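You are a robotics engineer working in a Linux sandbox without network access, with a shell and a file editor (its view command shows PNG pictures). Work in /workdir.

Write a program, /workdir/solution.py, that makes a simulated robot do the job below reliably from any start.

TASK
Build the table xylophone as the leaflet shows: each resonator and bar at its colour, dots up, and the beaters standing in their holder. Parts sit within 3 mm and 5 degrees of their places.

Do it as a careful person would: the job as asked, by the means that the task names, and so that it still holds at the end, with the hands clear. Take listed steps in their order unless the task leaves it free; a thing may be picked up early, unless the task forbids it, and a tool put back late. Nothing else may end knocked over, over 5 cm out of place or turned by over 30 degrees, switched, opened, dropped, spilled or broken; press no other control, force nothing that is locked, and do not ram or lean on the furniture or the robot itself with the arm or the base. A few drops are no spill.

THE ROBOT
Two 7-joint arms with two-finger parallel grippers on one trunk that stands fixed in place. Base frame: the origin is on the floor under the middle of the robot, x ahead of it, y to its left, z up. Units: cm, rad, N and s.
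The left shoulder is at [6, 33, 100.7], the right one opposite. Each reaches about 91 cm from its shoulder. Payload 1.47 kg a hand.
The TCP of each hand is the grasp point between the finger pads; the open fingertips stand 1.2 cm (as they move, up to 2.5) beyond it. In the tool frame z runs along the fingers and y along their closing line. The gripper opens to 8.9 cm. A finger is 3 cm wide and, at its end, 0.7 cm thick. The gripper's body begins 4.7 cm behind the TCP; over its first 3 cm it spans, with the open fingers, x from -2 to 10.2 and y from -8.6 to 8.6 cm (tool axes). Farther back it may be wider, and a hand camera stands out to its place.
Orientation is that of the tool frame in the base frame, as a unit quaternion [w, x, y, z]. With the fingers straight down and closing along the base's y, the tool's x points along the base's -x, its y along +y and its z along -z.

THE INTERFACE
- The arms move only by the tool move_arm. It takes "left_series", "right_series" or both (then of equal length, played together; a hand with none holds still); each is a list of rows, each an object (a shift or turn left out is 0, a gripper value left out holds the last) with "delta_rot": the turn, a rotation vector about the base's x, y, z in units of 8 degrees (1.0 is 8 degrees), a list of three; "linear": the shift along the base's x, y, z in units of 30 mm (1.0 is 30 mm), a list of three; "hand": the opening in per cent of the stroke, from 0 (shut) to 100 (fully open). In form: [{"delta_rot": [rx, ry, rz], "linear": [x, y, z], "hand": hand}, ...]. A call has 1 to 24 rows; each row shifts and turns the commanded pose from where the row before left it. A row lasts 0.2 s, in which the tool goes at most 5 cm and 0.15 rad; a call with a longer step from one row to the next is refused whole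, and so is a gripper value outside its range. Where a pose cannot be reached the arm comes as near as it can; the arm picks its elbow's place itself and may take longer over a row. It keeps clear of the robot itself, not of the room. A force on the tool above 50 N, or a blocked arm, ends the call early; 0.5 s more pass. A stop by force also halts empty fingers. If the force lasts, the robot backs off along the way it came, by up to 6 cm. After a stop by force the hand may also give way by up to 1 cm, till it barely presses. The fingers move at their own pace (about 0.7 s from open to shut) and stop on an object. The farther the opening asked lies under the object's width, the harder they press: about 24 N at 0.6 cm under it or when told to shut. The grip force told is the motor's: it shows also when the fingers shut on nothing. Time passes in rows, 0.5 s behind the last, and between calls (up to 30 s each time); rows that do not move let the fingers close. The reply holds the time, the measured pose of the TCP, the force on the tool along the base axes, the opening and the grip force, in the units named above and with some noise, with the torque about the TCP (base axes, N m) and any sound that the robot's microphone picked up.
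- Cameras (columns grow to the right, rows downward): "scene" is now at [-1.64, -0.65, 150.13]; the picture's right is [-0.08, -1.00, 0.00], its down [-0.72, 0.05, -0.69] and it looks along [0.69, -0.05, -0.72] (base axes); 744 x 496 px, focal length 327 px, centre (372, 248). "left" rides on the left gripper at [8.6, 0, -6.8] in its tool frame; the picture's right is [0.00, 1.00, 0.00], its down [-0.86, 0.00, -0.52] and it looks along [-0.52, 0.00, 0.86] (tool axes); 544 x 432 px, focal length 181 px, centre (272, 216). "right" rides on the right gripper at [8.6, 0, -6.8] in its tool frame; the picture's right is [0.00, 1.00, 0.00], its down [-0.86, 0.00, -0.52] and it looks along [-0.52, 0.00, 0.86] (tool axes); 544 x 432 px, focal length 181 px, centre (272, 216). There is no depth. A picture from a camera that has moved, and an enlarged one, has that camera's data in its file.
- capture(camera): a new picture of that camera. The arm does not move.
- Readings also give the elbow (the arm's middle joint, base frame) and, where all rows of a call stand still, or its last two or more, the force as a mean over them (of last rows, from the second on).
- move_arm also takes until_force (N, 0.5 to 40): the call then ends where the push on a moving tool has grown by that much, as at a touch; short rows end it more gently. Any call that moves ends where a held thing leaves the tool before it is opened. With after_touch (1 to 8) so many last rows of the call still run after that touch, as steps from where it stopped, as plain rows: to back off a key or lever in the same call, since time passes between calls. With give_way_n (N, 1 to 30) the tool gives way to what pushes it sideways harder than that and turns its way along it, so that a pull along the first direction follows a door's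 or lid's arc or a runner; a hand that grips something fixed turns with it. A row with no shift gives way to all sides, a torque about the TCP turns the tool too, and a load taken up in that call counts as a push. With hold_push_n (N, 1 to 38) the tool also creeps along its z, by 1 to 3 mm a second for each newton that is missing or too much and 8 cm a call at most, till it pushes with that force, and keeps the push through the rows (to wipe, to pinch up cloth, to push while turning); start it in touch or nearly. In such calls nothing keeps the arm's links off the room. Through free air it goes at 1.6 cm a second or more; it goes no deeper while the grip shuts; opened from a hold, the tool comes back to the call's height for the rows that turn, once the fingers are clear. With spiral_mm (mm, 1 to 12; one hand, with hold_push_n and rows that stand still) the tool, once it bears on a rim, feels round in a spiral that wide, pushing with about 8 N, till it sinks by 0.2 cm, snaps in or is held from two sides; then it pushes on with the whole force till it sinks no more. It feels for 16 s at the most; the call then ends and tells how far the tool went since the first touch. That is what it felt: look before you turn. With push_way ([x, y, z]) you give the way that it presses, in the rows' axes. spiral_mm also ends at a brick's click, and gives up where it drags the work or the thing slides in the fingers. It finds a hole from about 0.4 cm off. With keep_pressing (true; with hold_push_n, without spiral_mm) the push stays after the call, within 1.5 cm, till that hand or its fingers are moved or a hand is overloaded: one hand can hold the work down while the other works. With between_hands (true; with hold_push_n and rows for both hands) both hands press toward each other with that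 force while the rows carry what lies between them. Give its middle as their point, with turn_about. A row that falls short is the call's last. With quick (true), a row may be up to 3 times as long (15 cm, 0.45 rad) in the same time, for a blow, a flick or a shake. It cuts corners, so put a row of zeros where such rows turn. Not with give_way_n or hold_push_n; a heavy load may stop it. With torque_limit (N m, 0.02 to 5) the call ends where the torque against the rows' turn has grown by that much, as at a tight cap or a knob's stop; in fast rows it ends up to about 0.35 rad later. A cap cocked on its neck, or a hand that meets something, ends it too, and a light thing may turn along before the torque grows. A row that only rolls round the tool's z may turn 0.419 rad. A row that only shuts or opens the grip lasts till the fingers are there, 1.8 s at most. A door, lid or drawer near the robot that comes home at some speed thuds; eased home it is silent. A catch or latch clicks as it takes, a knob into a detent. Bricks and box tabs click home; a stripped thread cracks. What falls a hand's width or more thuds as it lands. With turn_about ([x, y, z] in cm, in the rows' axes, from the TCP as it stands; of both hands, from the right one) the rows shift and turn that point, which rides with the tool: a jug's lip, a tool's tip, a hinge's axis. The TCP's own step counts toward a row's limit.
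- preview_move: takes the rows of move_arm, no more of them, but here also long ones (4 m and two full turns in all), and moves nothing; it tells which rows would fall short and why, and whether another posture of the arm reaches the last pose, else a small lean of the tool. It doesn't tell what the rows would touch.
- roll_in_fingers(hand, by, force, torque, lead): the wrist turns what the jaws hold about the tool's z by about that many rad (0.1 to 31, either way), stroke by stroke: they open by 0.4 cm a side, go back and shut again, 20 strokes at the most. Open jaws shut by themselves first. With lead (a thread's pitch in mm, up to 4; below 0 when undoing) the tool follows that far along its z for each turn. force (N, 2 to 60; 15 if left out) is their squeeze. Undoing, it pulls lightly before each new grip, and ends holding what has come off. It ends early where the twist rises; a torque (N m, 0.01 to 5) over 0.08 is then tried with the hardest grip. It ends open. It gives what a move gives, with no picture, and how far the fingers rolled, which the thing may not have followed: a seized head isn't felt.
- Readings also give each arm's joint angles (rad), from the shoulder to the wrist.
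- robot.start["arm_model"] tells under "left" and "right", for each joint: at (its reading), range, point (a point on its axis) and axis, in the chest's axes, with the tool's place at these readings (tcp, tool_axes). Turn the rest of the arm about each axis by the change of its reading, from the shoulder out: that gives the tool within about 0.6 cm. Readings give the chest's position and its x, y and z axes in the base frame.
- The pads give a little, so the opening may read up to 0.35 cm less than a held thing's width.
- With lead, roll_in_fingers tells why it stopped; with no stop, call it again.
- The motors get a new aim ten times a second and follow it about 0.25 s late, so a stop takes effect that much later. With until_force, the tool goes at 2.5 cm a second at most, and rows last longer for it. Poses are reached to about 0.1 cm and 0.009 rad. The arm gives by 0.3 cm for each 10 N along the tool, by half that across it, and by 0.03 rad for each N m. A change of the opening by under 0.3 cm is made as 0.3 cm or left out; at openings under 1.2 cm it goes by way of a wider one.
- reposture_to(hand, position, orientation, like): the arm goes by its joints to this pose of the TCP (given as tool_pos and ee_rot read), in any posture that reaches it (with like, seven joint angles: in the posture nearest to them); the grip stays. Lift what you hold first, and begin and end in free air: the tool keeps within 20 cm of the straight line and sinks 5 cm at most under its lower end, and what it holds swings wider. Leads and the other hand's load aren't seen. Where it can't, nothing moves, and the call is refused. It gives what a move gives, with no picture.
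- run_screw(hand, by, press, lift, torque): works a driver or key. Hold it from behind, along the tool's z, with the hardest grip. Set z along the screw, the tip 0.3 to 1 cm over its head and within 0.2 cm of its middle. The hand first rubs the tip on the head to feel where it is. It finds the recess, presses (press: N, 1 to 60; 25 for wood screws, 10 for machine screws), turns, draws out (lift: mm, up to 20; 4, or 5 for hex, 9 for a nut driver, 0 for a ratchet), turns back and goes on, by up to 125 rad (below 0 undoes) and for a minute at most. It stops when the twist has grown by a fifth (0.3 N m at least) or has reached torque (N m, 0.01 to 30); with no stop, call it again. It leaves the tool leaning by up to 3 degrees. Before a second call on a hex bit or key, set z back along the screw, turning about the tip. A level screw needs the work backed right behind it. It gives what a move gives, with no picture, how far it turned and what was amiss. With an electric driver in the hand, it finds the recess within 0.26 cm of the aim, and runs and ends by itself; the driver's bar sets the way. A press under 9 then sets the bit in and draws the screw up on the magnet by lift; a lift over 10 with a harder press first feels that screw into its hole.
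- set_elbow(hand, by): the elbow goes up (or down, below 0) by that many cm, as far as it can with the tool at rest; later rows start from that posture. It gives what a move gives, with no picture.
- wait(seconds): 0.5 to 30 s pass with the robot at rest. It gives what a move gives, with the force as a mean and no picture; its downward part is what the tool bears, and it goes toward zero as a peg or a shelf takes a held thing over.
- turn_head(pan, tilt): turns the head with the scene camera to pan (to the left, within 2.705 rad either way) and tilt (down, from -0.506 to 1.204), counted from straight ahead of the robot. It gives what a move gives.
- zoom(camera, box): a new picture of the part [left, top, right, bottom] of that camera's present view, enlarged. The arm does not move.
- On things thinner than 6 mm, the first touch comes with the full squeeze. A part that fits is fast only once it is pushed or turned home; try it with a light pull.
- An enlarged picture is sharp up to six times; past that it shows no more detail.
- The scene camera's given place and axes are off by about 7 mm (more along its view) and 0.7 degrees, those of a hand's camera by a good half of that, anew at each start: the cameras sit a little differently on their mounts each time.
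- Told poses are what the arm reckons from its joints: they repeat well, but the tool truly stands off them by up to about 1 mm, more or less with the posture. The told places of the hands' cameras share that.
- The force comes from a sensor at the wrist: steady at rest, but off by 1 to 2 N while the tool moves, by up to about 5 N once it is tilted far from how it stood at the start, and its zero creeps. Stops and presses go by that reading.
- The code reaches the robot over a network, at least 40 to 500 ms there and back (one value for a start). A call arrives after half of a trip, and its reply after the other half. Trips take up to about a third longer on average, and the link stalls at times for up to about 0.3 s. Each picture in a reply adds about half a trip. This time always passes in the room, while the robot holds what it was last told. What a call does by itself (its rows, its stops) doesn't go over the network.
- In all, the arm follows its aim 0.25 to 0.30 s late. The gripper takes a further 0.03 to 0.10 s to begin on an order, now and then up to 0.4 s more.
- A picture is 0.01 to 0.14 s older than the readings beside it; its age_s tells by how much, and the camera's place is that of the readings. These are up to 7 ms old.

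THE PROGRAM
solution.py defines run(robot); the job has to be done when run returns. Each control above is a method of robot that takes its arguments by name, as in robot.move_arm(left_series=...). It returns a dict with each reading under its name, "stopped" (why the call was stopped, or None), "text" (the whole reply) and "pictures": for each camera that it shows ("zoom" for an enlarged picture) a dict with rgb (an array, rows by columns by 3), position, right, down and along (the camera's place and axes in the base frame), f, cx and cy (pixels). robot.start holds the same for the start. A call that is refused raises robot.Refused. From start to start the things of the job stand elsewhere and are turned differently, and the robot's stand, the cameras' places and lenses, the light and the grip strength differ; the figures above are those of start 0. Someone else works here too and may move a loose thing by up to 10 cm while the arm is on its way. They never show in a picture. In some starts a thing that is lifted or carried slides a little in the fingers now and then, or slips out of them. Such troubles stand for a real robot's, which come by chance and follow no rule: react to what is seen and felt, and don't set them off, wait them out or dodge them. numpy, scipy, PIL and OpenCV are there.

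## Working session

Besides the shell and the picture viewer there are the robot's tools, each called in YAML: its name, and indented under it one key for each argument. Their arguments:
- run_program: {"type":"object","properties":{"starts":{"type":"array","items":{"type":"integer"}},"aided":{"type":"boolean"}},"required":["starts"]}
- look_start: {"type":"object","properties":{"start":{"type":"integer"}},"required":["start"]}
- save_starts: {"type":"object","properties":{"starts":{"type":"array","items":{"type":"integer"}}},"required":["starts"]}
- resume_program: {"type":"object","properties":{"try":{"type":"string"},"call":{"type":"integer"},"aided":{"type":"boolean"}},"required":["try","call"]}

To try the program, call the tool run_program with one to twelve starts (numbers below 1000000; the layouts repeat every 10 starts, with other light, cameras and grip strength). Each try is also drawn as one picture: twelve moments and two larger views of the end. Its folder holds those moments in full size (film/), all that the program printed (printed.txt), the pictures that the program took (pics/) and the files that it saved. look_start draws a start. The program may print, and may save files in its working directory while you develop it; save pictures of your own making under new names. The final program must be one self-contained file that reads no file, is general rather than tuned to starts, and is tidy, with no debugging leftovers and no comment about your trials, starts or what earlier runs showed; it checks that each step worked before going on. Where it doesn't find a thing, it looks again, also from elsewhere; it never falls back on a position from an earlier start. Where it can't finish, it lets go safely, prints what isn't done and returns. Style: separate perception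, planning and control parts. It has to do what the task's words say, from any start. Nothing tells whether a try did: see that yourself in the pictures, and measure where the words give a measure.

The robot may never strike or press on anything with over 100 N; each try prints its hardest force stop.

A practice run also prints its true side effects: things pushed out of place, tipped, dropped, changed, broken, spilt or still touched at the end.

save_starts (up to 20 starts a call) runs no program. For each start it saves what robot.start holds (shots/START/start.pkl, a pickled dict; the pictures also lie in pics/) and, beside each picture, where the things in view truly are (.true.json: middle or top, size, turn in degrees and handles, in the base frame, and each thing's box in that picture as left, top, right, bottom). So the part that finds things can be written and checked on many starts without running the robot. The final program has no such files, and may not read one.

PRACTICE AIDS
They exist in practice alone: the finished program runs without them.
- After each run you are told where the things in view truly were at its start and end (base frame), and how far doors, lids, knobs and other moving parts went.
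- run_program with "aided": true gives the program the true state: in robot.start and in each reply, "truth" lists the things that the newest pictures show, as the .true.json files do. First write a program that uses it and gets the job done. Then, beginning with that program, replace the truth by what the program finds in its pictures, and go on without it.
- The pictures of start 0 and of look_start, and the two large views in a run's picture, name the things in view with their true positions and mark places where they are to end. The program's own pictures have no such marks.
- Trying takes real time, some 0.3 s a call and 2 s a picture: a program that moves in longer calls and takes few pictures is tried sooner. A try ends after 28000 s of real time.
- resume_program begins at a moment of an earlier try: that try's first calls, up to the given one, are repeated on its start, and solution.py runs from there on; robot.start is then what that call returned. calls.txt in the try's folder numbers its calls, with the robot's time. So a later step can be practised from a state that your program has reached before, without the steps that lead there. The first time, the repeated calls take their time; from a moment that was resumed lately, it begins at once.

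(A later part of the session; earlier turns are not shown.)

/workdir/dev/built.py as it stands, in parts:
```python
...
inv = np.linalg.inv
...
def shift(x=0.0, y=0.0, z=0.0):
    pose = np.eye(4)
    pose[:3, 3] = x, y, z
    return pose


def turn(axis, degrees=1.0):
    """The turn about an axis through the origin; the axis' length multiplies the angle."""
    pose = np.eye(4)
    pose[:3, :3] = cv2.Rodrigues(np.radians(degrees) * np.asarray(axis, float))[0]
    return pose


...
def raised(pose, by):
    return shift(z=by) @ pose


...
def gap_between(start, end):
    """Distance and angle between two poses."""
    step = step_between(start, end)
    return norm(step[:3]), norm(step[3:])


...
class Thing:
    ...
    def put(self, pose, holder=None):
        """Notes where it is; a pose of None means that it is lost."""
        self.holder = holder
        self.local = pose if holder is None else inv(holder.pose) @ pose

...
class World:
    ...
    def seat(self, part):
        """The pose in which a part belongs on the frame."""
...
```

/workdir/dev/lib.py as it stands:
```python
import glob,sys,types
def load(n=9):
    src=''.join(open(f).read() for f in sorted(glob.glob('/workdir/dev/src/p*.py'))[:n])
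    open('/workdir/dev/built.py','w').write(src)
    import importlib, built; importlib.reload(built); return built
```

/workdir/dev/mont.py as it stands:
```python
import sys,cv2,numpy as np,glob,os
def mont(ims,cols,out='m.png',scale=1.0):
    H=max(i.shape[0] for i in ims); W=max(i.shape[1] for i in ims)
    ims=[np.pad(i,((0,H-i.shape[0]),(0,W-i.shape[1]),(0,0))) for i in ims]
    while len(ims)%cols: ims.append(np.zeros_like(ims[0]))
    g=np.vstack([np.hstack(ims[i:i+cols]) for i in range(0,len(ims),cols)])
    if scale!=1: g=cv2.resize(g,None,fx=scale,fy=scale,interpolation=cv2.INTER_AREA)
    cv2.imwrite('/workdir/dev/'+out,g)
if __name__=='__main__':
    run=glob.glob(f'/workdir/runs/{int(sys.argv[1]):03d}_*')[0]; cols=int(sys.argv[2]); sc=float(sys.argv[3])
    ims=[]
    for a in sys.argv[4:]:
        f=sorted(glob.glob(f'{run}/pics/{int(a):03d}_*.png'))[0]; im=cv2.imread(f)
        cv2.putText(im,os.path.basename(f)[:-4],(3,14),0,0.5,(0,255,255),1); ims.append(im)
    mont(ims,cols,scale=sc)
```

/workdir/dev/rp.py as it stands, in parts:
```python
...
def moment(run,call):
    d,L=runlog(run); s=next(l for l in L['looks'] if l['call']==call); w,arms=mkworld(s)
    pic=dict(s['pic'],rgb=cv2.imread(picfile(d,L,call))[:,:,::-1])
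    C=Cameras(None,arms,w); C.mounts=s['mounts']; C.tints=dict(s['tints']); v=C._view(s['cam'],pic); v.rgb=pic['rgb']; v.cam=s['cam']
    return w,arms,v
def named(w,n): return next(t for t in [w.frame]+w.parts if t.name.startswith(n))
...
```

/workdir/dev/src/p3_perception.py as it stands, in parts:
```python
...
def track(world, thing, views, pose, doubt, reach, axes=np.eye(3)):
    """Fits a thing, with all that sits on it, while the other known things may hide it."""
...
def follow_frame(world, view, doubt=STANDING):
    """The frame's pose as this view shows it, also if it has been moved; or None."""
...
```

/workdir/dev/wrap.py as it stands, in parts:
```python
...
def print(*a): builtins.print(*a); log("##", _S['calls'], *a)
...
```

```bash
cd /workdir/dev; cat rp.py; cat t55.py; cat t57.py; cat harness.py; cat wrap.py
```

```text
import lib; B=lib.load(); from built import *
import pickle,glob,sys,time,viz
from mont import mont
np.set_printoptions(precision=2,suppress=True,linewidth=200)
class FA:
    def __init__(s,read,hand):
        s.hand=hand; s.pose=shift(*read[hand+'_tool_pos']); s.pose[:3,:3]=Rotation.from_quat(np.roll(read[hand+'_ee_rot'],-1)).as_matrix(); s.width=read[hand+'_width']
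_c={}
def runlog(run):
    d=glob.glob(f'/workdir/runs/{run}*')[0]
    if d not in _c: _c[d]=pickle.load(open(d+'/log.pkl','rb'))
    return d,_c[d]
def mkworld(s):
    w=World(); arms={h:FA(s['read'],h) for h in HANDS}; w.table_height=s['h']
    for t,(l,h) in zip([w.frame]+w.parts,s['things']): t.local=l; t.holder=None if h is None else w.frame if h=='frame' else arms[h]
    w.seated.update({w.parts[i]:x for i,x in s['seated'].items()}); return w,arms
def picfile(d,L,call):
    f=sorted(glob.glob(f'{d}/pics/*.png'),key=lambda p:int(p.split('/')[-1].split('_')[0]))
    i=[l['call'] for l in L['looks']].index(call); p=f[i-len(L['looks'])]
    import json; j=json.load(open(p[:-3]+'json')); assert np.allclose(j['position'],L['looks'][i]['pic']['position'],atol=.02),(len(f),len(L['looks']))
    return p
def moment(run,call):
    d,L=runlog(run); s=next(l for l in L['looks'] if l['call']==call); w,arms=mkworld(s)
    pic=dict(s['pic'],rgb=cv2.imread(picfile(d,L,call))[:,:,::-1])
    C=Cameras(None,arms,w); C.mounts=s['mounts']; C.tints=dict(s['tints']); v=C._view(s['cam'],pic); v.rgb=pic['rgb']; v.cam=s['cam']
    return w,arms,v
def named(w,n): return next(t for t in [w.frame]+w.parts if t.name.startswith(n))
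def overlay(v,things=(),fits=(),S=2,crop=None):
    im=cv2.resize(v.rgb[:,:,::-1],None,fx=S,fy=S,interpolation=cv2.INTER_CUBIC)
    for t,p in things:
        viz.dots(im,v.project(moved(p,t.outline(moved(inv(p),v.eye))['point']))[0],(255,255,0),0.7,S)
    viz.draw(B,v,fits,S,im)
    return im if crop is None else im[int(crop[1]*S):int(crop[3]*S),int(crop[0]*S):int(crop[2]*S)]
if __name__=='__main__':
    # rp.py RUN COLS SCALE crop|- calls...
    crop=None if sys.argv[4]=='-' else list(map(int,sys.argv[4].split(','))); ims=[]
    for c in sys.argv[5:]:
        w,a,v=moment(sys.argv[1],int(c)); im=overlay(v,[(t,t.pose) for t in w.parts if t.local is not None and t.holder in a.values()],S=float(sys.argv[3]),crop=crop).copy()
        cv2.putText(im,c,(3,14),0,0.5,(0,255,255),1); ims.append(im)
    mont(ims,int(sys.argv[2]))
from rp import *
r=sys.argv[1]; ims=[]
for c in map(int,sys.argv[3:]):
    w,a,v=moment(r,c); t=named(w,sys.argv[2])
    try: w.frame.put(follow_frame(w,v))
    except Exception as e: print(e)
    seat=w.seat(t); t.forget()
    f=track(w,t,[v],seat,t.seated_doubt,0.4)
    print(c,step_between(seat,t.like(f.pose,seat)),f"s{f.support:.2f} n{f.count}", 'tip', moved(f.pose,t.mating_points())-moved(seat,t.mating_points()))
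    p=v.project(moved(seat,np.array([[0,0,-7.]])))[0][0]; h=int(16*v.focal/v.project(seat[:3,3])[1]); S=220/h
    im=overlay(v,[(t,seat)],[f],S=S); im=cv2.copyMakeBorder(im,300,300,300,300,0); x,y=(p*S+300).astype(int)
    ims.append(im[y-280:y+260,x-200:x+200].copy())
mont(ims,3)
# beater seat checks with the built code: positives and negatives
from rp import *
import re
def rate(w,t,v):
    seats=[w.seat(t)@p for p in t.plays]; fs=[track(w,t,[v],s,t.seated_doubt,.4) for s in seats]
    f,s=max(zip(fs,seats),key=lambda o:o[0].support*o[0].count); return (f.support,f.count,*gap_between(t.like(f.pose,s),s),seated_pose(w,t,v) is not None,f.cover,agreement(v,t,f.pose[None])[0],v.paint_map('blue').ravel()[v.cells(f.pose[None,:3,3])[0]][0],v.cells(f.pose[None,:3,3])[1][0])
P=[];N=[]
for d in sorted(sum([glob.glob(f'/workdir/runs/{r}*') for r in sys.argv[1:]],[])):
    r=d.split('/')[-1]; c=None; cur=None
    for l in open(d+'/out.txt'):
        m=re.match(r' *(\d+) look (\w+)',l)
        if m: c=int(m[1]); cam=m[2]
        m=re.match(r' +seated_pose (beater \d|pink bar)',l)
        if m:
            w,a,v=moment(r,c); p=follow_frame(w,v)
            if p is None: continue
            w.frame.put(p)
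            if m[1]!='pink bar': P.append((r,c,rate(w,named(w,m[1]),v)))
            for t in w.beaters:
                if t.name!=m[1] and t not in w.seated and t.local is not None:
                    if m[1]!='pink bar': w.seated[named(w,m[1])]=1; named(w,m[1]).put(w.seat(named(w,m[1])))
                    N.append((r,c,rate(w,t,v))); break
for S in (P,N):
    A=np.array([s[2] for s in S],float); print(len(S),A[:,4].sum()); print(np.percentile(A,[0,5,50,95,100],axis=0))
print([s for s in N if s[2][4]],[s for s in P if not s[2][4]])

# ---------------- test harness ----------------
import random
_R = random.Random()
def scramble(b, part, seq):
    far = Solids([box((0, 1), (0, 1), (0, 1))]); keep = part.lays, part.halfway
    try:
        for lays in seq:
            part.lays = part.halfway = lays
            plan = Planner(b.world, b.chains, part).aside(b.area, far)
            if not plan: print('SCRAMBLE no plan', part.name); break
            log('-- scramble'); b.carry_out(plan)
            if part.local is None: print('SCRAMBLE lost', part.name); break
    except Setback as e: print('SCRAMBLE setback', e)
    part.lays, part.halfway = keep; part.forget(); log('-- scrambled')
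def crowd(b, a):
    w = b.world
    try:
        for nb in sorted([p for p in w.loose() if isinstance(p, Bar) and p is not a], key=lambda p: -p.half_length):
            for side in (1, -1):
                spot = nb.pose @ shift(0, side * (2 * a.HALF_WIDTH + 3.5), 0); pl = Planner(w, b.chains, a)
                if Solids(w.solids([a, nb])).distance(moved(spot, pl.points), 3).min() < 1.5 or spot[0, 3] < 56: continue
                if min(cv2.pointPolygonTest(b.area, tuple(q[:2]), True) for q in moved(spot, pl.points)) < -3: continue
                plan = pl.transfer(a.pose, spot)
                if not plan: continue
                log('-- crowd', a.name, nb.name); b.carry_out(plan)
                off = -side * nb.pose[:3, 1] * (abs((inv(nb.pose) @ a.pose)[1, 3]) - 2 * a.HALF_WIDTH - 0.4)
                pl = Planner(w, b.chains, a); pl._slides = lambda area: [off]; plan = pl.drag(b.area)
                if not plan: print('CROWD no drag plan'); return
                p0 = a.pose; b.carry_out(plan); print('CROWD dragged', a.name, off, step_between(p0, a.pose), 'gap', (inv(nb.pose) @ a.pose)[:3, 3]); return
        print('CROWD no plan', a.name)
    except Setback as e: print('CROWD setback', e)
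_complete = Builder.complete; _done = set()
def complete(self, step):
    w = self.world; key = step[0].name
    if TEST == 'odd' and key not in _done:
        _done.add(key); p = _R.choice(step)
        if key == w.resonators[4].name: scramble(self, p, [p.halfway, [p.rests[2]]])
        if key == w.rails[0].name: scramble(self, min(step, key=lambda r: r.pose[0, 3]), [[shift(z=0.9) @ turn(Y, _R.choice((-58, 58)))]])
        if key == w.bars[0].name: scramble(self, p, [p.halfway, yawed(p.rests[1], range(-180, 180, 15))])
        if key == w.bars[4].name: scramble(self, p, [p.halfway, yawed(p.rests[2], range(-180, 180, 15))])
    if TEST == 'drag' and key not in _done and isinstance(step[0], Bar):
        _done.add(key); crowd(self, step[3])
    try: return _complete(self, step)
    except Stuck as e:
        if isinstance(step[0], Rail): raise
        print('STUCK', e)
        if step[0] is w.beaters[0]: raise
Builder.complete = complete
_go = Arm.go
def go(self, waypoints, pace=BRISK, opening=None):
    f = sys._getframe(1)
    if TEST == 'drop' and f.f_code.co_name == 'carry_out' and pace is BRISK and _R.random() < RATE and _S.get('drops', 0) < MOST and any(k in f.f_locals['part'].name for k in KINDS):
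        _S['drops'] = _S.get('drops', 0) + 1
        poses = poses_along([self.aim] + waypoints, 1.0, 7.0); n = min(int(len(poses) * 0.8), _R.randrange(0, 17))
        keep = [q for q in waypoints if any(np.allclose(q, x, atol=1e-6) for x in poses[:n])]
        _go(self, keep + [poses[n]]); self.grip(self.width + 1.2); w = self.width; self.grip(0.1)
        print('DROPPED', f.f_locals['part'].name, self.pose[:3, 3])
        raise Setback('dropped')
    return _go(self, waypoints, pace, opening)
Arm.go = go
_insert = Builder.insert; _cocked = set()
def insert(self, arm, plan):
    part = plan.part
    if TEST == 'cock' and part.name not in _cocked and any(k in part.name for k in KINDS) and _R.random() < RATE:
        _cocked.add(part.name); seated = self.aim(arm, plan); seat = seated @ part.local
        P = moved(seat, part.mating_points()); hole = P[_R.randrange(len(P))]
        off = shift(*hole) @ turn(Z, _R.choice((-1, 1)) * np.degrees(0.3 / np.ptp(P, axis=0).max())) @ shift(*-hole) if len(P) > 1 else shift(0.6)
        arm.align(off @ raised(seated, part.entry + 0.45), moved(part.local, part.mating_points()), 0.07)
        left = arm.lower(1.0, 3.0); print('COCKED', part.name, left, hole)
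        return plan.grasp.openings[-1]
    return _insert(self, arm, plan)
Builder.insert = insert


# ---------------- development wrapper ----------------
import builtins, pickle, time, traceback, os, sys
np.set_printoptions(precision=2, suppress=True, linewidth=200)
_LOG = open("out.txt", "w"); _S = dict(calls=0, b=None, looks=[], t0=time.process_time())
def log(*a): builtins.print(*a, file=_LOG, flush=True)
def print(*a): builtins.print(*a); log("##", _S['calls'], *a)
def desc(T): return f"{T[:3,3]} az{heading(T[:3,2]):.1f} p{np.degrees(np.arccos(-T[2,2])):.1f} r{np.degrees(np.arcsin(T[2,1])):.1f}"
def snapshot():
    b = _S['b']; w = b.world
    nm = lambda h: None if h is None else 'frame' if h is w.frame else h.hand
    return dict(h=w.table_height, things=[(t.local, nm(t.holder)) for t in [w.frame] + w.parts], seated={w.parts.index(p): s for p, s in w.seated.items()},
                mounts=dict(b.cameras.mounts), tints=dict(b.cameras.tints), area=b.area, parked={h: a.parked for h, a in b.arms.items()},
                read={k: v for k, v in b.link.readings.items() if k not in ('pictures', 'text', 'truth')}, call=_S['calls'])
_call = Link.call
def call(self, control, **k):
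    _S['calls'] += 1
    try: r = _call(self, control, **k)
    except Setback as e: _S['calls'] -= 1; log('   REFUSED', e); raise
    if control not in ('capture', 'zoom', 'turn_head'):
        h = k.get('hand') or ('left' if 'left_series' in k else 'right'); a = _S['b'].arms[h]
        log(f"{_S['calls']:4d} t{r['time_s']:.0f} {control[:4]} {h[0]} n{len(k.get(h+'_series',[]))} {desc(a.pose)} w{a.width} F{r[h+'_contact_force']}", 'G' if 'until_force' in k else '', (r['stopped'] or '')[:150], ' '.join(l for l in r['text'].split('\n') if 'sound' in l.lower())[:150])
    return r
Link.call = call
_view = Cameras._view
def view_(self, camera, picture):
    v = _view(self, camera, picture); s = snapshot(); s['cam'] = camera; s['truth'] = self.link.readings.get('truth'); s['pic'] = {k: x for k, x in picture.items() if k != 'rgb'}; _S['looks'].append(s)
    log(f"{_S['calls']:4d} look {camera}"); return v
Cameras._view = view_
_track = track
def track(world, thing, views, pose, doubt, reach, axes=np.eye(3)):
    f = _track(world, thing, views, pose, doubt, reach, axes); fn = sys._getframe(1).f_code.co_name
    if fn == 'seated_pose' and isinstance(thing, Beater): return f
    if fn in ('follow_held','follow_frame') and reach >= 0.6 or fn not in ('follow_frame', 'follow_held', 'seated_pose', 'follow_loose'): return f
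    if fn in ('follow_frame', 'follow_held', 'seated_pose') or fn == 'follow_loose' and (thing is _S.get('part') or f.support < 0.6):
        log(f"       {fn} {thing.name} {step_between(pose, thing.like(f.pose, pose) if thing is not world.frame else f.pose)} s{f.support:.2f} n{f.count}")
    return f
_fh = follow_held
def follow_held(world, part, view, gripped):
    p = _fh(world, part, view, gripped)
    if p is None or gap_between(p, gripped)[0] > 0.2 or gap_between(p, gripped)[1] > 2: log("       SLID", None if p is None else step_between(np.eye(4), inv(gripped) @ p))
    return p
_sp = seated_pose
def seated_pose(world, part, view):
    p = _sp(world, part, view)
    if isinstance(part, Beater): log("       seated_pose", part.name, None if p is None else step_between(world.seat(part), p))
    return p
_ex = Builder.examine
def ex(self, part):
    a = part.pose; t = time.process_time(); _ex(self, part); p = part.local; _S.setdefault('exams', []).append((_S['calls'], part.name))
    log(f"-- {_S['calls']} exam {part.name} {a[:3,3]} z{a[:3,2]} ->", None if p is None else f"{p[:3,3]} z{p[:3,2]} {'LEAN' * part.leaning(self.world.table_height)}", f"{time.process_time()-t:.0f}s")
Builder.examine = ex
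_co = Builder.carry_out
def co(self, plan):
    _S['part'] = plan.part
    log(f"== {_S['calls']} cpu{time.process_time()-_S['t0']:.0f} {plan.part.name} {plan.hand} c{plan.cost:.1f}/{plan.grasp.cost:.1f} {'STAGE' if plan.spot is not None else ''}{'DRAG' * plan.dragged} pick {desc(plan.carry[0])} o{plan.opening} place {desc(plan.carry[-1])}")
    _S.setdefault('states', {})[_S['calls']] = snapshot()
    return _co(self, plan)
Builder.carry_out = co
_init = Builder.__init__
def init(self, robot):
    if RESUME: robot.start.setdefault('arm_model', RESUME['model']); [robot.start.setdefault(k, v) for k, v in RESUME['read'].items()]
    _init(self, robot); _S['b'] = self
    if RESUME:
        s = RESUME; w = self.world; _S['calls'] = s['call']
        def bearings():
            w.table_height = s['h']
            for t, (l, h) in zip([w.frame] + w.parts, s['things']): t.local = l; t.holder = None if h is None else w.frame if h == 'frame' else self.arms[h]
            w.seated.update({w.parts[i]: x for i, x in s['seated'].items()}); self.cameras.mounts = s['mounts']; self.cameras.tints = s['tints']; self.area = s['area']
            for h, a in self.arms.items(): a.parked = s['parked'][h]
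        self.get_ready = bearings
Builder.__init__ = init
_run = run
def run(robot):
    try: _run(robot)
    except Exception: print(traceback.format_exc())
    log('cpu', round(time.process_time() - _S['t0']), 'calls', _S['calls'])
    pickle.dump(dict(looks=_S['looks'], states=_S.get('states'), exams=_S.get('exams', []), end=snapshot(), model=robot.start['arm_model']), open('log.pkl', 'wb'))
```

```bash
cd /workdir/runs; for d in 034*; do echo "=== $d"; grep -nE "^(##|--)|seated_pose .* bar" $d/out.txt | cut -c1-170 | head -70; done
```

```text
=== 034_start71
245:## 176 Trying again: the right arm didn't get through: stopped in row 5 (right hand): the held thing left the tool; the commanded pose is now the measured one.
260:-- 190 exam purple resonator [ 59.68 -46.03  75.72] z[-0.97 -0.23  0.12] -> [ 59.77 -46.13  75.76] z[-0.97 -0.24  0.11]  1s
293:## 214 Trying again: the right arm didn't get through: out of reach.
340:-- 260 exam purple resonator [84.07 -7.99 85.55] z[ 0.78 -0.03  0.62] -> [83.95 -8.   85.5 ] z[ 0.86 -0.04  0.51] LEAN 0s
378:## 288 Trying again: the right arm didn't get through: stopped in row 1 (right hand): the held thing left the tool; the commanded pose is now the measured one.
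393:-- 302 exam purple resonator [ 57.2  -27.24  75.72] z[-0.39  0.91  0.12] -> [ 57.21 -27.31  75.87] z[-0.38  0.92  0.08]  1s
599:       seated_pose red bar [-0.1  -0.02  0.05 -0.   -0.   -0.01] s0.91 n149
625:## 470 COCKED orange bar 0.6700000000000017 [88.02 12.92 85.23]
630:       seated_pose orange bar [-0.21 -0.05 -0.01 -0.    0.02  1.49] s0.49 n77
655:## 490 COCKED yellow bar 0.45999999999999375 [87.58  8.67 85.35]
660:       seated_pose yellow bar [ 0.27 -0.34  0.02 -0.    0.03  2.24] s0.60 n84
664:       seated_pose yellow bar [ 0.24 -0.35  0.03 -0.   -0.01  2.58] s0.69 n112
665:## 495 Trying again: the yellow bar isn't in its seat.
685:       seated_pose yellow bar [ 0.06 -0.06  0.01  0.   -0.01  0.5 ] s0.41 n57
702:-- 531 exam yellow bar [74.89 48.45 73.91] z[ 0. -0. -1.] -> [74.9  48.45 73.78] z[-0.  0. -1.]  1s
729:## 550 COCKED green bar 0.4700000000000131 [87.25  4.54 85.24]
734:       seated_pose green bar [-0.25  0.03 -0.    0.    0.01  0.93] s0.54 n87
765:## 576 Trying again: things aren't where they were.
785:       seated_pose yellow bar [ 0.04  0.09  0.01 -0.   -0.02  0.24] s0.24 n25
803:## 613 STUCK no way was found for the yellow bar
828:## 630 COCKED teal bar 0.29999999999999716 [77.65  0.77 85.23]
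833:       seated_pose teal bar [-0.2  -0.11  0.02  0.    0.02 -1.61] s0.62 n76
971:## 729 Trying again: the blue bar doesn't go in.
1122:## 838 Trying again: the blue bar doesn't go in.
1277:## 951 Trying again: the blue bar doesn't go in.
1445:## 1074 Trying again: the blue bar doesn't go in.
1480:## 1105 COCKED blue bar 0.47999999999998977 [86.46 -4.01 85.28]
1485:       seated_pose blue bar [-0.13 -0.29 -0.    0.    0.   -1.86] s0.43 n52
1489:       seated_pose blue bar [-0.17 -0.27  0.01  0.   -0.01 -1.87] s0.42 n50
1490:## 1110 Trying again: the blue bar isn't in its seat.
1510:       seated_pose blue bar [-0.15 -0.26 -0.01 -0.    0.02 -1.83] s0.41 n47
1558:## 1169 Trying again: the frame isn't where it was.
1578:       seated_pose blue bar [-0.16 -0.25 -0.01  0.    0.02 -1.88] s0.40 n47
1597:-- 1207 exam blue bar [74.52 -5.63 75.51] z[0.99 0.16 0.  ] -> [87.68 -2.57 83.41] z[ 0.01 -0.05 -1.  ] LEAN 116s
1626:## 1228 Trying again: the frame isn't where it was.
1646:       seated_pose blue bar [-0.14 -0.25 -0.01 -0.    0.02 -1.81] s0.41 n47
1690:## 1284 COCKED purple bar 0.46999999999999886 [86.12 -8.24 85.32]
1695:       seated_pose purple bar [-0.15 -0.03  0.07 -0.01 -0.03  0.14] s0.92 n157
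1715:       seated_pose blue bar [-0.21 -0.19 -0.    0.   -0.    0.32] s0.29 n22
1743:-- 1334 exam yellow bar [73.72  4.54 83.11] z[-0.99  0.16 -0.  ] -> [82.77  8.06 87.85] z[0.08 0.21 0.98] LEAN 111s
1753:-- 1343 exam blue bar [81.93 -5.6  87.06] z[-0.05 -1.   -0.01] -> [75.09 -0.69 84.  ] z[-0.87  0.03 -0.5 ] LEAN 103s
1783:       seated_pose pink bar [ 0.04 -0.04  0.06 -0.   -0.05 -0.35] s0.83 n122
1826:       seated_pose blue bar [-0.16 -0.31 -0.01 -0.    0.01 -0.97] s0.25 n22
1845:## 1421 STUCK no way was found for the blue bar
1924:       seated_pose red bar [ 0.23  0.   -0.   -0.    0.11  0.28] s0.88 n153
1925:       seated_pose orange bar [ 0.07  0.07  0.01 -0.01 -0.13  0.15] s0.36 n36
1926:       seated_pose yellow bar [-0.27  0.06 -0.01 -0.   -0.06  2.34] s0.25 n20
1927:       seated_pose green bar [ 0.17 -0.08  0.01 -0.01  0.04 -0.04] s0.90 n157
1928:       seated_pose teal bar [ 0.07 -0.13  0.    0.    0.02 -1.57] s0.25 n25
1929:       seated_pose blue bar [-0.26 -0.4  -0.01  0.   -0.04 -0.23] s0.49 n58
1930:       seated_pose purple bar [ 0.09 -0.04  0.01  0.04 -0.03 -0.2 ] s0.79 n130
1931:       seated_pose pink bar [ 0.25 -0.04  0.01 -0.01 -0.05 -0.65] s0.78 n105
1938:       seated_pose orange bar [ 0.11 -0.17  0.01 -0.   -0.01  1.8 ] s0.26 n26
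1939:## 1480 Traceback (most recent call last):
=== 034_start74
441:       seated_pose red bar [ 0.04  0.1   0.06  0.01 -0.04 -0.35] s0.94 n151
468:       seated_pose yellow bar [ 0.07 -0.03  0.04  0.    0.    0.23] s0.94 n140
490:## 351 COCKED green bar 0.4299999999999926 [88.36  4.02 85.3 ]
495:       seated_pose green bar [ 0.45 -0.02  0.01  0.    0.01  1.3 ] s0.66 n91
499:       seated_pose green bar [ 0.37 -0.05  0.01  0.    0.    1.36] s0.65 n84
500:## 356 Trying again: the green bar isn't in its seat.
520:       seated_pose green bar [ 0.11 -0.04  0.   -0.    0.02  1.33] s0.55 n84
577:       seated_pose orange bar [0.14 0.03 0.04 0.   0.02 0.04] s0.87 n152
605:       seated_pose teal bar [-0.03  0.02  0.06 -0.    0.    0.4 ] s0.90 n143
633:       seated_pose blue bar [-0.    0.    0.02  0.01  0.02 -0.16] s0.96 n151
657:## 474 COCKED purple bar 0.3999999999999915 [87.45 -8.52 85.42]
662:       seated_pose purple bar [ 0.03  0.21 -0.01  0.    0.03 -1.98] s0.38 n54
666:       seated_pose purple bar [ 0.11  0.23 -0.01  0.    0.04 -1.95] s0.45 n65
698:       seated_pose pink bar [-0.   -0.05  0.01  0.    0.01 -0.41] s0.82 n116
779:       seated_pose red bar [ 0.14  0.13 -0.    0.01  0.07 -0.11] s0.95 n208
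780:       seated_pose orange bar [0.21 0.04 0.   0.   0.06 0.23] s0.87 n174
781:       seated_pose yellow bar [ 0.15 -0.12  0.    0.01  0.04 -0.12] s0.92 n183
782:       seated_pose green bar [-0.01  0.08  0.   -0.02  0.01  0.02] s0.92 n175
783:       seated_pose teal bar [ 0.08  0.04  0.01  0.01 -0.01  0.53] s0.86 n142
784:       seated_pose blue bar [ 0.08  0.01  0.01  0.04  0.01 -0.1 ] s0.97 n178
785:       seated_pose purple bar [ 0.01  0.02 -0.   -0.01  0.    0.48] s0.82 n146
786:       seated_pose pink bar [ 0.09 -0.03  0.01 -0.   -0.1  -0.42] s0.85 n140
789:## 557 The xylophone is built.
=== 034_start79
428:       seated_pose red bar [-0.03 -0.01  0.05  0.02 -0.09  0.23] s0.94 n179
456:       seated_pose orange bar [ 0.05  0.02  0.03  0.   -0.02  0.08] s0.74 n136
487:       seated_pose yellow bar [ 0.03 -0.1   0.04  0.01 -0.04 -0.12] s0.98 n173
514:       seated_pose green bar [-0.02 -0.13  0.05  0.01 -0.02  0.28] s0.97 n163
534:## 383 COCKED teal bar 0.05000000000001137 [87.29  1.2  85.47]
539:       seated_pose teal bar [ 0.04 -0.18  0.03  0.    0.    1.56] s0.94 n152
572:       seated_pose blue bar [-0.08 -0.05 -0.01  0.    0.01  0.06] s0.95 n162
596:## 427 COCKED purple bar 0.13000000000000966 [80.04 -8.63 85.61]
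601:       seated_pose purple bar [ 0.    0.22  0.04  0.   -0.01  4.83] s0.61 n91
605:       seated_pose purple bar [-0.02  0.2   0.04 -0.   -0.    4.35] s0.57 n84
606:## 432 Trying again: the purple bar isn't in its seat.
626:       seated_pose purple bar [ 0.01  0.17  0.03 -0.01 -0.01  3.9 ] s0.55 n74
653:-- 478 exam purple bar [83.89 -7.56 88.21] z[-0.2   0.07  0.98] -> [84.04 -7.53 87.97] z[-0.21  0.07  0.98] LEAN 1s
701:       seated_pose purple bar [ 0.   -0.05 -0.02 -0.01  0.04  0.29] s0.96 n138
725:## 529 COCKED pink bar 0.1700000000000017 [ 80.94 -12.66  85.61]
730:       seated_pose pink bar [-0.14  0.19  0.02  0.   -0.01  3.23] s0.61 n63
809:       seated_pose red bar [ 0.04 -0.01  0.01  0.01 -0.06  0.23] s0.95 n201
810:       seated_pose orange bar [ 0.1   0.01  0.02  0.08 -0.04  0.48] s0.85 n166
811:       seated_pose yellow bar [ 0.06  0.01  0.    0.02 -0.04  0.35] s0.91 n186
812:       seated_pose green bar [ 0.04 -0.12  0.01  0.03 -0.07  0.55] s0.92 n169
813:       seated_pose teal bar [ 0.06 -0.    0.01  0.02 -0.06  0.2 ] s0.90 n132
814:       seated_pose blue bar [-0.05 -0.02  0.    0.02 -0.04  0.3 ] s0.96 n167
815:       seated_pose purple bar [-0.01 -0.03  0.    0.03 -0.05  0.18] s0.91 n129
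816:       seated_pose pink bar [ 0.2  -0.27  0.01 -0.01 -0.01  0.23] s0.52 n67
823:       seated_pose pink bar [ 0.01  0.22  0.03 -0.01  0.01  3.58] s0.63 n89
843:       seated_pose pink bar [ 0.01  0.27  0.03 -0.    0.01  3.96] s0.61 n80
870:-- 636 exam pink bar [ 84.63 -11.66  88.23] z[-0.22  0.14  0.97] -> [ 84.76 -11.62  88.  ] z[-0.22  0.14  0.97] LEAN 1s
878:## 643 STUCK no way was found for the pink bar
882:       seated_pose red bar [ 0.05  0.    0.01 -0.02 -0.02  0.12] s0.93 n195
883:       seated_pose orange bar [0.12 0.01 0.01 0.08 0.01 0.4 ] s0.85 n167
884:       seated_pose yellow bar [ 0.06  0.01  0.    0.   -0.01  0.22] s0.91 n186
885:       seated_pose green bar [ 0.03 -0.12  0.01  0.03 -0.05  0.41] s0.92 n170
886:       seated_pose teal bar [ 0.04 -0.01  0.01  0.03 -0.06  0.16] s0.90 n136
887:       seated_pose blue bar [-0.04 -0.05  0.    0.02 -0.04  0.19] s0.93 n152
888:       seated_pose purple bar [-0.02 -0.06  0.    0.02 -0.04  0.13] s0.89 n134
889:       seated_pose pink bar [ 0.14 -0.33  0.    0.   -0.01  0.14] s0.57 n76
892:## 646 Traceback (most recent call last):
=== 034_start86
43:## 36 Trying again: the left arm didn't get through: stopped in row 3 (left hand): the held thing left the tool; the commanded pose is now the measured one.
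58:-- 50 exam red resonator [ 57.05 -30.73  82.32] z[ 0. -0.  1.] -> [ 57.19 -30.75  82.26] z[ 0. -0.  1.]  1s
447:       seated_pose red bar [ 0.    0.01  0.07  0.   -0.08 -0.17] s0.94 n178
468:## 340 COCKED orange bar 0.010000000000005116 [73.06 11.73 85.39]
473:       seated_pose orange bar [-0.05  0.03  0.05  0.01 -0.02 -1.45] s0.83 n144
488:## 354 Trying again: the left arm didn't get through: stopped in row 3 (left hand): the held thing left the tool; the commanded pose is now the measured one.
503:-- 368 exam yellow bar [75.8  38.23 75.51] z[ 0. -0.  1.] -> [75.73 38.06 75.31] z[ 0. -0.  1.]  1s
535:       seated_pose yellow bar [-0.02  0.06  0.04 -0.   -0.03  0.28] s0.92 n162
562:       seated_pose green bar [ 0.05 -0.06  0.04  0.01 -0.07 -0.06] s0.92 n164
587:## 425 COCKED teal bar 0.11000000000001364 [74.14 -0.8  85.49]
592:       seated_pose teal bar [-0.16 -0.06  0.03  0.    0.01 -1.12] s0.66 n77
621:## 448 COCKED blue bar 1.0 [83.26 -4.83 85.26]
626:       seated_pose blue bar [-0.03  0.34 -0.01  0.    0.   -0.71] s0.47 n47
630:       seated_pose blue bar [-0.11  0.35 -0.    0.    0.   -1.01] s0.43 n44
631:## 453 Trying again: the blue bar isn't in its seat.
651:       seated_pose blue bar [-0.14  0.19  0.01 -0.   -0.01  3.41] s0.37 n34
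678:-- 499 exam blue bar [78.74 -7.73 86.68] z[ 0.02 -0.55 -0.84] -> [79.03 -7.8  86.56] z[ 0.02 -0.65 -0.76] LEAN 2s
708:       seated_pose pink bar [-0.02 -0.    0.   -0.    0.05 -0.43] s0.89 n118
716:## 526 STUCK no way was found for the blue bar and the purple bar
794:       seated_pose red bar [ 0.09  0.02 -0.    0.04 -0.06 -0.62] s0.95 n201
795:       seated_pose orange bar [ 0.01  0.15  0.    0.02 -0.07  0.16] s0.98 n203
796:       seated_pose yellow bar [ 0.06  0.07  0.01 -0.03 -0.08  0.43] s0.93 n178
797:       seated_pose green bar [ 0.15 -0.05  0.01 -0.   -0.05  0.17] s0.92 n165
798:       seated_pose teal bar [ 0.07 -0.    0.    0.01  0.01 -1.44] s0.29 n28
799:       seated_pose blue bar [-0.13 -0.29 -0.    0.   -0.01  1.98] s0.23 n16
800:       seated_pose purple bar [-0.11 -0.27 -0.    0.    0.01  0.51] s0.25 n15
801:       seated_pose pink bar [ 0.08 -0.01 -0.   -0.01 -0.02 -0.24] s0.96 n164
808:       seated_pose teal bar [ 0.07 -0.2  -0.   -0.    0.01 -0.57] s0.37 n32
809:## 584 Traceback (most recent call last):
```

```bash
cd /workdir/dev; cat > t60.py <<'EOF'
# bar seat checks: seat fit against rivals
from rp import *
import re
def rivals(w,t,v,seat):
    out=[]
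    for s in (-1,1):
        hole=shift(s*t.hole_x,0,-t.THICKNESS)
        for lift in (0.0,0.8):
            ang=np.degrees((t.entry-lift)/(2*t.hole_x))
            p=raised(seat@hole@turn(Y,s*ang)@inv(hole),lift)
            out.append(track(w,t,[v],p,(0.4,0.4,0.4,4,4,4),0.6))
    return out
R=[]
for d in sorted(sum([glob.glob(f'/workdir/runs/{r}*') for r in sys.argv[2:]],[])):
    r=d.split('/')[-1]; c=None
    for l in open(d+'/out.txt'):
        m=re.match(r' *(\d+) look (\w+)',l)
        if m: c=int(m[1]); cam=m[2]
        m=re.match(r' +seated_pose (\w+ bar)',l)
        if m:
            try: w,a,v=moment(r,c)
            except Exception as e: continue
            p=follow_frame(w,v)
            if p is None: continue
            w.frame.put(p); t=named(w,m[1]); seat=w.seat(t)
            f=track(w,t,[v],seat,t.seated_doubt,.4); rv=rivals(w,t,v,seat); b=max(rv,key=lambda x:x.weight)
            R.append((r,c,cam,m[1],f.support,f.count,*gap_between(f.pose,seat),b.support,b.count,b.weight/max(f.weight,1e-6),*gap_between(b.pose,seat),f.cover))
pickle.dump(R,open(sys.argv[1],'wb'))
EOF
export OMP_NUM_THREADS=1; (python3 t60.py /tmp/neg.pkl 034 032 033 028 > /tmp/a.txt 2>&1 &) ; time python3 t60.py /tmp/pos.pkl 030 029; sleep 20; cat /tmp/a.txt
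python3 - <<'EOF'
import pickle,numpy as np
np.set_printoptions(precision=2,suppress=True,linewidth=200)
P=pickle.load(open('/tmp/pos.pkl','rb'));N=pickle.load(open('/tmp/neg.pkl','rb'))
for cam in (True,False):
    A=np.array([p[4:] for p in P if (p[2]=='scene')==cam]); print(len(A)); print(np.percentile(A,[0,1,5,50,95,99,100],axis=0))
for p in N+P:
    if p[4]<0.77 or p[10]>1.1 and p[12]>3: print(p[0],p[1],p[2],p[3],np.array(p[4:]))
EOF
```

```text
real	1m38.505s
user	1m31.801s
sys	0m5.011s
Traceback (most recent call last):
  File "<stdin>", line 3, in <module>
FileNotFoundError: [Errno 2] No such file or directory: '/tmp/neg.pkl'
```

```bash
cd /workdir/dev; sleep 15; cat /tmp/a.txt; pgrep -f t60; cat > t61.py <<'EOF'
import pickle,numpy as np
np.set_printoptions(precision=2,suppress=True,linewidth=200)
P=pickle.load(open('/tmp/pos.pkl','rb'));N=pickle.load(open('/tmp/neg.pkl','rb'))
for cam in (True,False):
    A=np.array([p[4:] for p in P if (p[2]=='scene')==cam]); print(len(A)); print(np.percentile(A,[0,1,5,50,95,99,100],axis=0))
for p in N+P:
    if p[4]<0.77 or p[10]>1.1 and p[12]>3: print(p[0],p[1],p[2],p[3],np.array(p[4:]))
EOF
python3 t61.py
```

```text
11104Traceback (most recent call last):
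  File "/workdir/dev/t61.py", line 3, in <module>
    P=pickle.load(open('/tmp/pos.pkl','rb'));N=pickle.load(open('/tmp/neg.pkl','rb'))
                                                           ~~~~^^^^^^^^^^^^^^^^^^^^^
FileNotFoundError: [Errno 2] No such file or directory: '/tmp/neg.pkl'
```

```bash
cd /workdir/dev; while pgrep -f t60.py >/dev/null; do sleep 3; done; cat /tmp/a.txt; python3 t61.py
```

```text
144
[[  0.72 101.     0.01   0.02   0.54  65.     0.33   0.56   0.29   0.54]
 [  0.8  121.72   0.01   0.03   0.55  73.     0.35   0.6    0.32   0.63]
 [  0.85 137.15   0.02   0.05   0.61  91.     0.41   0.69   0.42   0.7 ]
 [  0.91 168.5    0.08   0.19   0.86 160.5    0.93   0.88   1.6    0.81]
 [  0.96 199.85   0.16   0.52   0.94 202.     1.07   1.17  14.25   0.9 ]
 [  0.97 204.57   0.22   0.69   0.96 210.14   1.12   1.29  17.59   0.91]
 [  0.97 208.     0.25   0.94   0.98 213.     1.14   1.46  21.41   0.92]]
152
[[  0.59  87.     0.01   0.01   0.77 108.     0.9    0.01   0.14   0.45]
 [  0.79 112.     0.02   0.02   0.8  111.02   0.9    0.02   0.16   0.67]
 [  0.84 121.1    0.03   0.04   0.83 123.55   0.94   0.06   0.34   0.71]
 [  0.93 149.     0.07   0.16   0.93 149.5    1.     0.19   1.19   0.81]
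 [  0.97 171.45   0.12   0.44   0.97 172.45   1.06   0.45   2.86   0.91]
 [  0.97 179.49   0.17   0.52   0.98 180.41   1.1    0.55   4.72   0.94]
 [  0.99 180.     0.17   0.65   0.98 190.     2.77   1.07  11.     0.96]]
028_start51 515 scene pink bar [  0.76 113.     0.09   0.26   0.5   71.     0.41   0.9   12.26   0.59]
028_start53 351 right orange bar [  0.76 136.     0.09   0.25   0.77 137.     1.01   0.21   0.53   0.74]
032_start86 336 right orange bar [  0.77 127.     0.04   0.14   0.78 128.     1.02   0.34   1.36   0.67]
033_start86 542 right pink bar [  0.52  64.     0.21   2.6    0.88 120.     3.16   1.02  11.17   0.34]
034_start71 473 right orange bar [  0.49  77.     0.21   1.49   0.83 157.     3.43   1.29  10.78   0.36]
034_start71 493 left yellow bar [  0.6   84.     0.43   2.24   0.92 147.     2.66   1.45  12.87   0.43]
034_start71 495 left yellow bar [  0.69 112.     0.43   2.58   0.86 142.     1.58   1.45  12.26   0.56]
034_start71 515 left yellow bar [  0.41  57.     0.09   0.5    0.9  160.     6.15   1.17  11.09   0.27]
034_start71 553 right green bar [  0.54  87.     0.25   0.93   0.9  178.     3.42   1.21  11.23   0.43]
034_start71 596 left yellow bar [ 0.24 25.    0.1   0.24  0.3  35.    1.79  1.62  8.08  0.12]
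034_start71 633 right teal bar [  0.62  76.     0.23   1.61   0.94 152.     3.01   1.43   9.22   0.41]
034_start71 1108 left blue bar [ 0.43 52.    0.31  1.86  0.55 72.    1.77  1.83  2.77  0.27]
034_start71 1110 left blue bar [ 0.42 50.    0.32  1.87  0.5  64.    1.52  1.76  4.6   0.26]
034_start71 1130 right blue bar [ 0.41 47.    0.3   1.83  0.47 61.    1.5   1.82 10.35  0.24]
034_start71 1189 right blue bar [ 0.4  47.    0.3   1.88  0.45 57.    1.37  1.61 13.56  0.24]
034_start71 1248 right blue bar [ 0.41 47.    0.29  1.81  0.47 59.    1.46  2.05 12.03  0.24]
034_start71 1307 right blue bar [ 0.29 22.    0.28  0.32  0.47 58.    4.35  1.84  9.92  0.11]
034_start71 1403 right blue bar [ 0.25 22.    0.35  0.97  0.46 54.    4.49  1.4  13.78  0.11]
034_start71 1477 scene orange bar [ 0.36 36.    0.1   0.2   0.4  44.    1.37  1.31  8.03  0.17]
034_start71 1477 scene yellow bar [ 0.25 20.    0.28  2.34  0.26 21.    1.09  1.57  7.58  0.09]
034_start71 1477 scene teal bar [ 0.25 25.    0.15  1.57  0.34 29.    1.57  0.95 11.09  0.12]
034_start71 1477 scene blue bar [ 0.49 58.    0.47  0.23  0.51 67.    1.2   1.11 13.76  0.29]
034_start71 1480 left orange bar [ 0.26 26.    0.2   1.8   0.32 33.    1.56  1.05 11.14  0.12]
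034_start74 354 right green bar [  0.66  91.     0.45   1.3    0.87 165.     2.37   1.19  11.71   0.45]
034_start74 356 right green bar [  0.65  84.     0.38   1.36   0.88 160.     2.61   1.2   11.71   0.41]
034_start74 376 left green bar [  0.55  84.     0.12   1.33   0.91 180.     3.57   1.18  11.16   0.41]
034_start74 477 left purple bar [  0.38  54.     0.21   1.98   0.82 135.     5.37   1.11  11.67   0.29]
034_start74 479 left purple bar [  0.45  65.     0.25   1.95   0.81 131.     3.61   1.05  11.66   0.35]
034_start79 327 right orange bar [  0.74 136.     0.06   0.09   0.76 141.     1.06   0.14   0.65   0.69]
034_start79 430 left purple bar [  0.61  91.     0.23   4.83   0.89 144.     2.3    1.02  12.29   0.47]
034_start79 432 left purple bar [  0.57  84.     0.2    4.35   0.87 136.     2.47   1.05  12.21   0.44]
034_start79 452 right purple bar [  0.55  74.     0.17   3.9    0.87 124.     2.63   1.01  11.98   0.39]
034_start79 532 right pink bar [  0.61  63.     0.24   3.23   0.88 107.     2.46   1.17  12.79   0.37]
034_start79 587 scene pink bar [  0.52  67.     0.34   0.23   0.97 154.     4.35   1.19  14.59   0.37]
034_start79 590 right pink bar [  0.63  89.     0.23   3.58   0.85 113.     1.71   1.01  11.86   0.45]
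034_start79 610 right pink bar [  0.61  80.     0.27   3.96   0.8  105.     1.72   1.16  12.24   0.41]
034_start79 646 scene pink bar [  0.57  76.     0.36   0.14   0.96 153.     3.39   1.17  14.71   0.42]
034_start86 428 right teal bar [  0.66  77.     0.17   1.12   0.92 129.     2.33   1.31   9.76   0.44]
034_start86 451 left blue bar [ 0.47 47.    0.34  0.71  0.36 32.    0.51  0.76 15.19  0.25]
034_start86 453 left blue bar [ 0.43 44.    0.37  1.01  0.42 43.    0.96  2.08 12.61  0.23]
034_start86 473 right blue bar [ 0.37 34.    0.24  3.41  0.45 46.    1.65  1.6  20.4   0.18]
034_start86 581 scene teal bar [ 0.29 28.    0.07  1.44  0.58 65.    4.58  1.45 13.93  0.14]
034_start86 581 scene blue bar [ 0.23 16.    0.32  1.98  0.34 30.    2.84  1.13 15.74  0.08]
034_start86 581 scene purple bar [ 0.25 15.    0.29  0.51  0.4  33.    3.48  1.41  3.21  0.13]
034_start86 584 right teal bar [ 0.37 32.    0.21  0.57  0.39 37.    1.24  1.03 11.93  0.16]
030_start71 546 scene pink bar [  0.72 101.     0.05   0.7    0.54  73.     0.54   1.08  14.51   0.54]
030_start79 412 left blue bar [  0.59  87.     0.04   0.3    0.9  157.     2.77   1.07  11.     0.45]
```

```bash
cd /workdir/dev; awk '/^== 39[0-9]|^== 38[0-9]/{p=1} p{print} /^== 4[1-2][0-9]/{if(p)exit}' ../runs/030_start79/out.txt | cut -c1-190 | tail -42; grep -n "blue bar" ../runs/030_start79/out.txt | tail -4
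```

```text
== 393 cpu32 blue bar left c1.0/0.1  pick [73.29 32.   77.17] az4.4 p55.9 r-0.0 o4.5 place [80.75 -4.09 88.78] az8.7 p56.2 r0.6
 394 t653 move r n12 [ 60.04   0.33 106.2 ] az8.0 p55.3 r0.3 w3.65 F[-0.6, -0.3, 0.8]   
 395 t656 repo r n0 [ 38.02 -55.99 108.06] az-0.3 p44.9 r0.0 w3.65 F[-0.5, -0.2, 1.1]   
 396 t660 repo l n0 [ 59.99  31.97 106.14] az4.3 p55.9 r-0.1 w3.65 F[-0.8, 1.3, -2.1]   
 397 t663 move l n10 [73.3  32.03 86.16] az4.4 p55.8 r0.0 w4.51 F[-0.6, 1.4, -2.2]   
 398 look left
       follow_loose blue bar [-0.   -0.21 -0.08 -0.    0.   -0.32] s1.00 n197
 399 t665 move l n6 [73.35 31.83 79.56] az4.4 p55.8 r0.0 w4.51 F[-0.6, 1.4, -1.9]   
 400 look left
       follow_loose blue bar [-0.01  0.02 -0.    0.   -0.02  0.06] s0.98 n177
 401 t666 move l n2 [73.34 31.83 79.55] az4.4 p55.8 r0.0 w4.51 F[-0.6, 1.5, -1.9]   
 402 t668 move l n8 [73.35 31.84 77.12] az4.4 p55.8 r0.0 w4.51 F[-0.8, 1.4, -2.0] G  
 403 t670 move l n1 [73.35 31.84 77.13] az4.4 p55.8 r0.0 w3.21 F[-0.9, 1.4, -2.0]   
 404 t671 move l n3 [73.25 31.85 79.17] az4.2 p55.8 r0.0 w3.21 F[-0.8, 1.1, -2.6]   
 405 t675 move l n19 [80.82 -4.08 92.15] az9.3 p56.3 r0.5 w3.21 F[-0.7, 1.5, -2.6]   
 406 look left
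       follow_held blue bar [ 0.04 -0.03 -0.06  0.07 -0.42 -0.04] s0.86 n103
       follow_frame frame [ 0.05 -0.07  0.04 -0.6  -0.31 -0.29] s0.74 n709
 407 t676 move l n2 [80.82 -4.1  91.46] az8.7 p55.7 r0.5 w3.21 F[-0.3, 1.5, -2.9]   
 408 t679 move l n14 [80.96 -4.11 90.12] az8.6 p55.8 r0.5 w3.21 F[2.3, 0.3, -2.7] G stopped in row 10 (left hand): the force on the tool changed by as much as was asked; the commanded pose n
 409 look left
       follow_held blue bar [ 0.08  0.06 -0.43 -0.14  0.82 -0.21] s0.68 n83
       SLID [ 0.09  0.05 -0.43 -0.01  0.84 -0.2 ]
 410 t680 move l n1 [80.84 -4.12 90.21] az9.2 p55.8 r0.5 w3.59 F[-0.6, 1.4, -2.0]   
 411 t682 move l n5 [80.77 -4.14 95.23] az9.2 p55.8 r0.5 w3.59 F[-0.5, 1.3, -2.3]   
 412 look left
       follow_frame frame [-0.    0.    0.02 -0.68 -0.32  0.06] s0.74 n729
       seated_pose blue bar [ 0.04 -0.    0.02  0.   -0.01  0.3 ] s0.59 n87
== 412 cpu33 purple bar left c2.4/0.4  pick [70.02 50.93 77.03] az-28.5 p56.1 r0.1 o4.5 place [80.01 -8.51 88.77] az8.3 p56.2 r0.7
568:       follow_held blue bar [ 0.04 -0.03 -0.06  0.07 -0.42 -0.04] s0.86 n103
573:       follow_held blue bar [ 0.08  0.06 -0.43 -0.14  0.82 -0.21] s0.68 n83
579:       seated_pose blue bar [ 0.04 -0.    0.02  0.   -0.01  0.3 ] s0.59 n87
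744:       seated_pose blue bar [ 0.01 -0.09  0.    0.01 -0.    0.52] s0.91 n159
```

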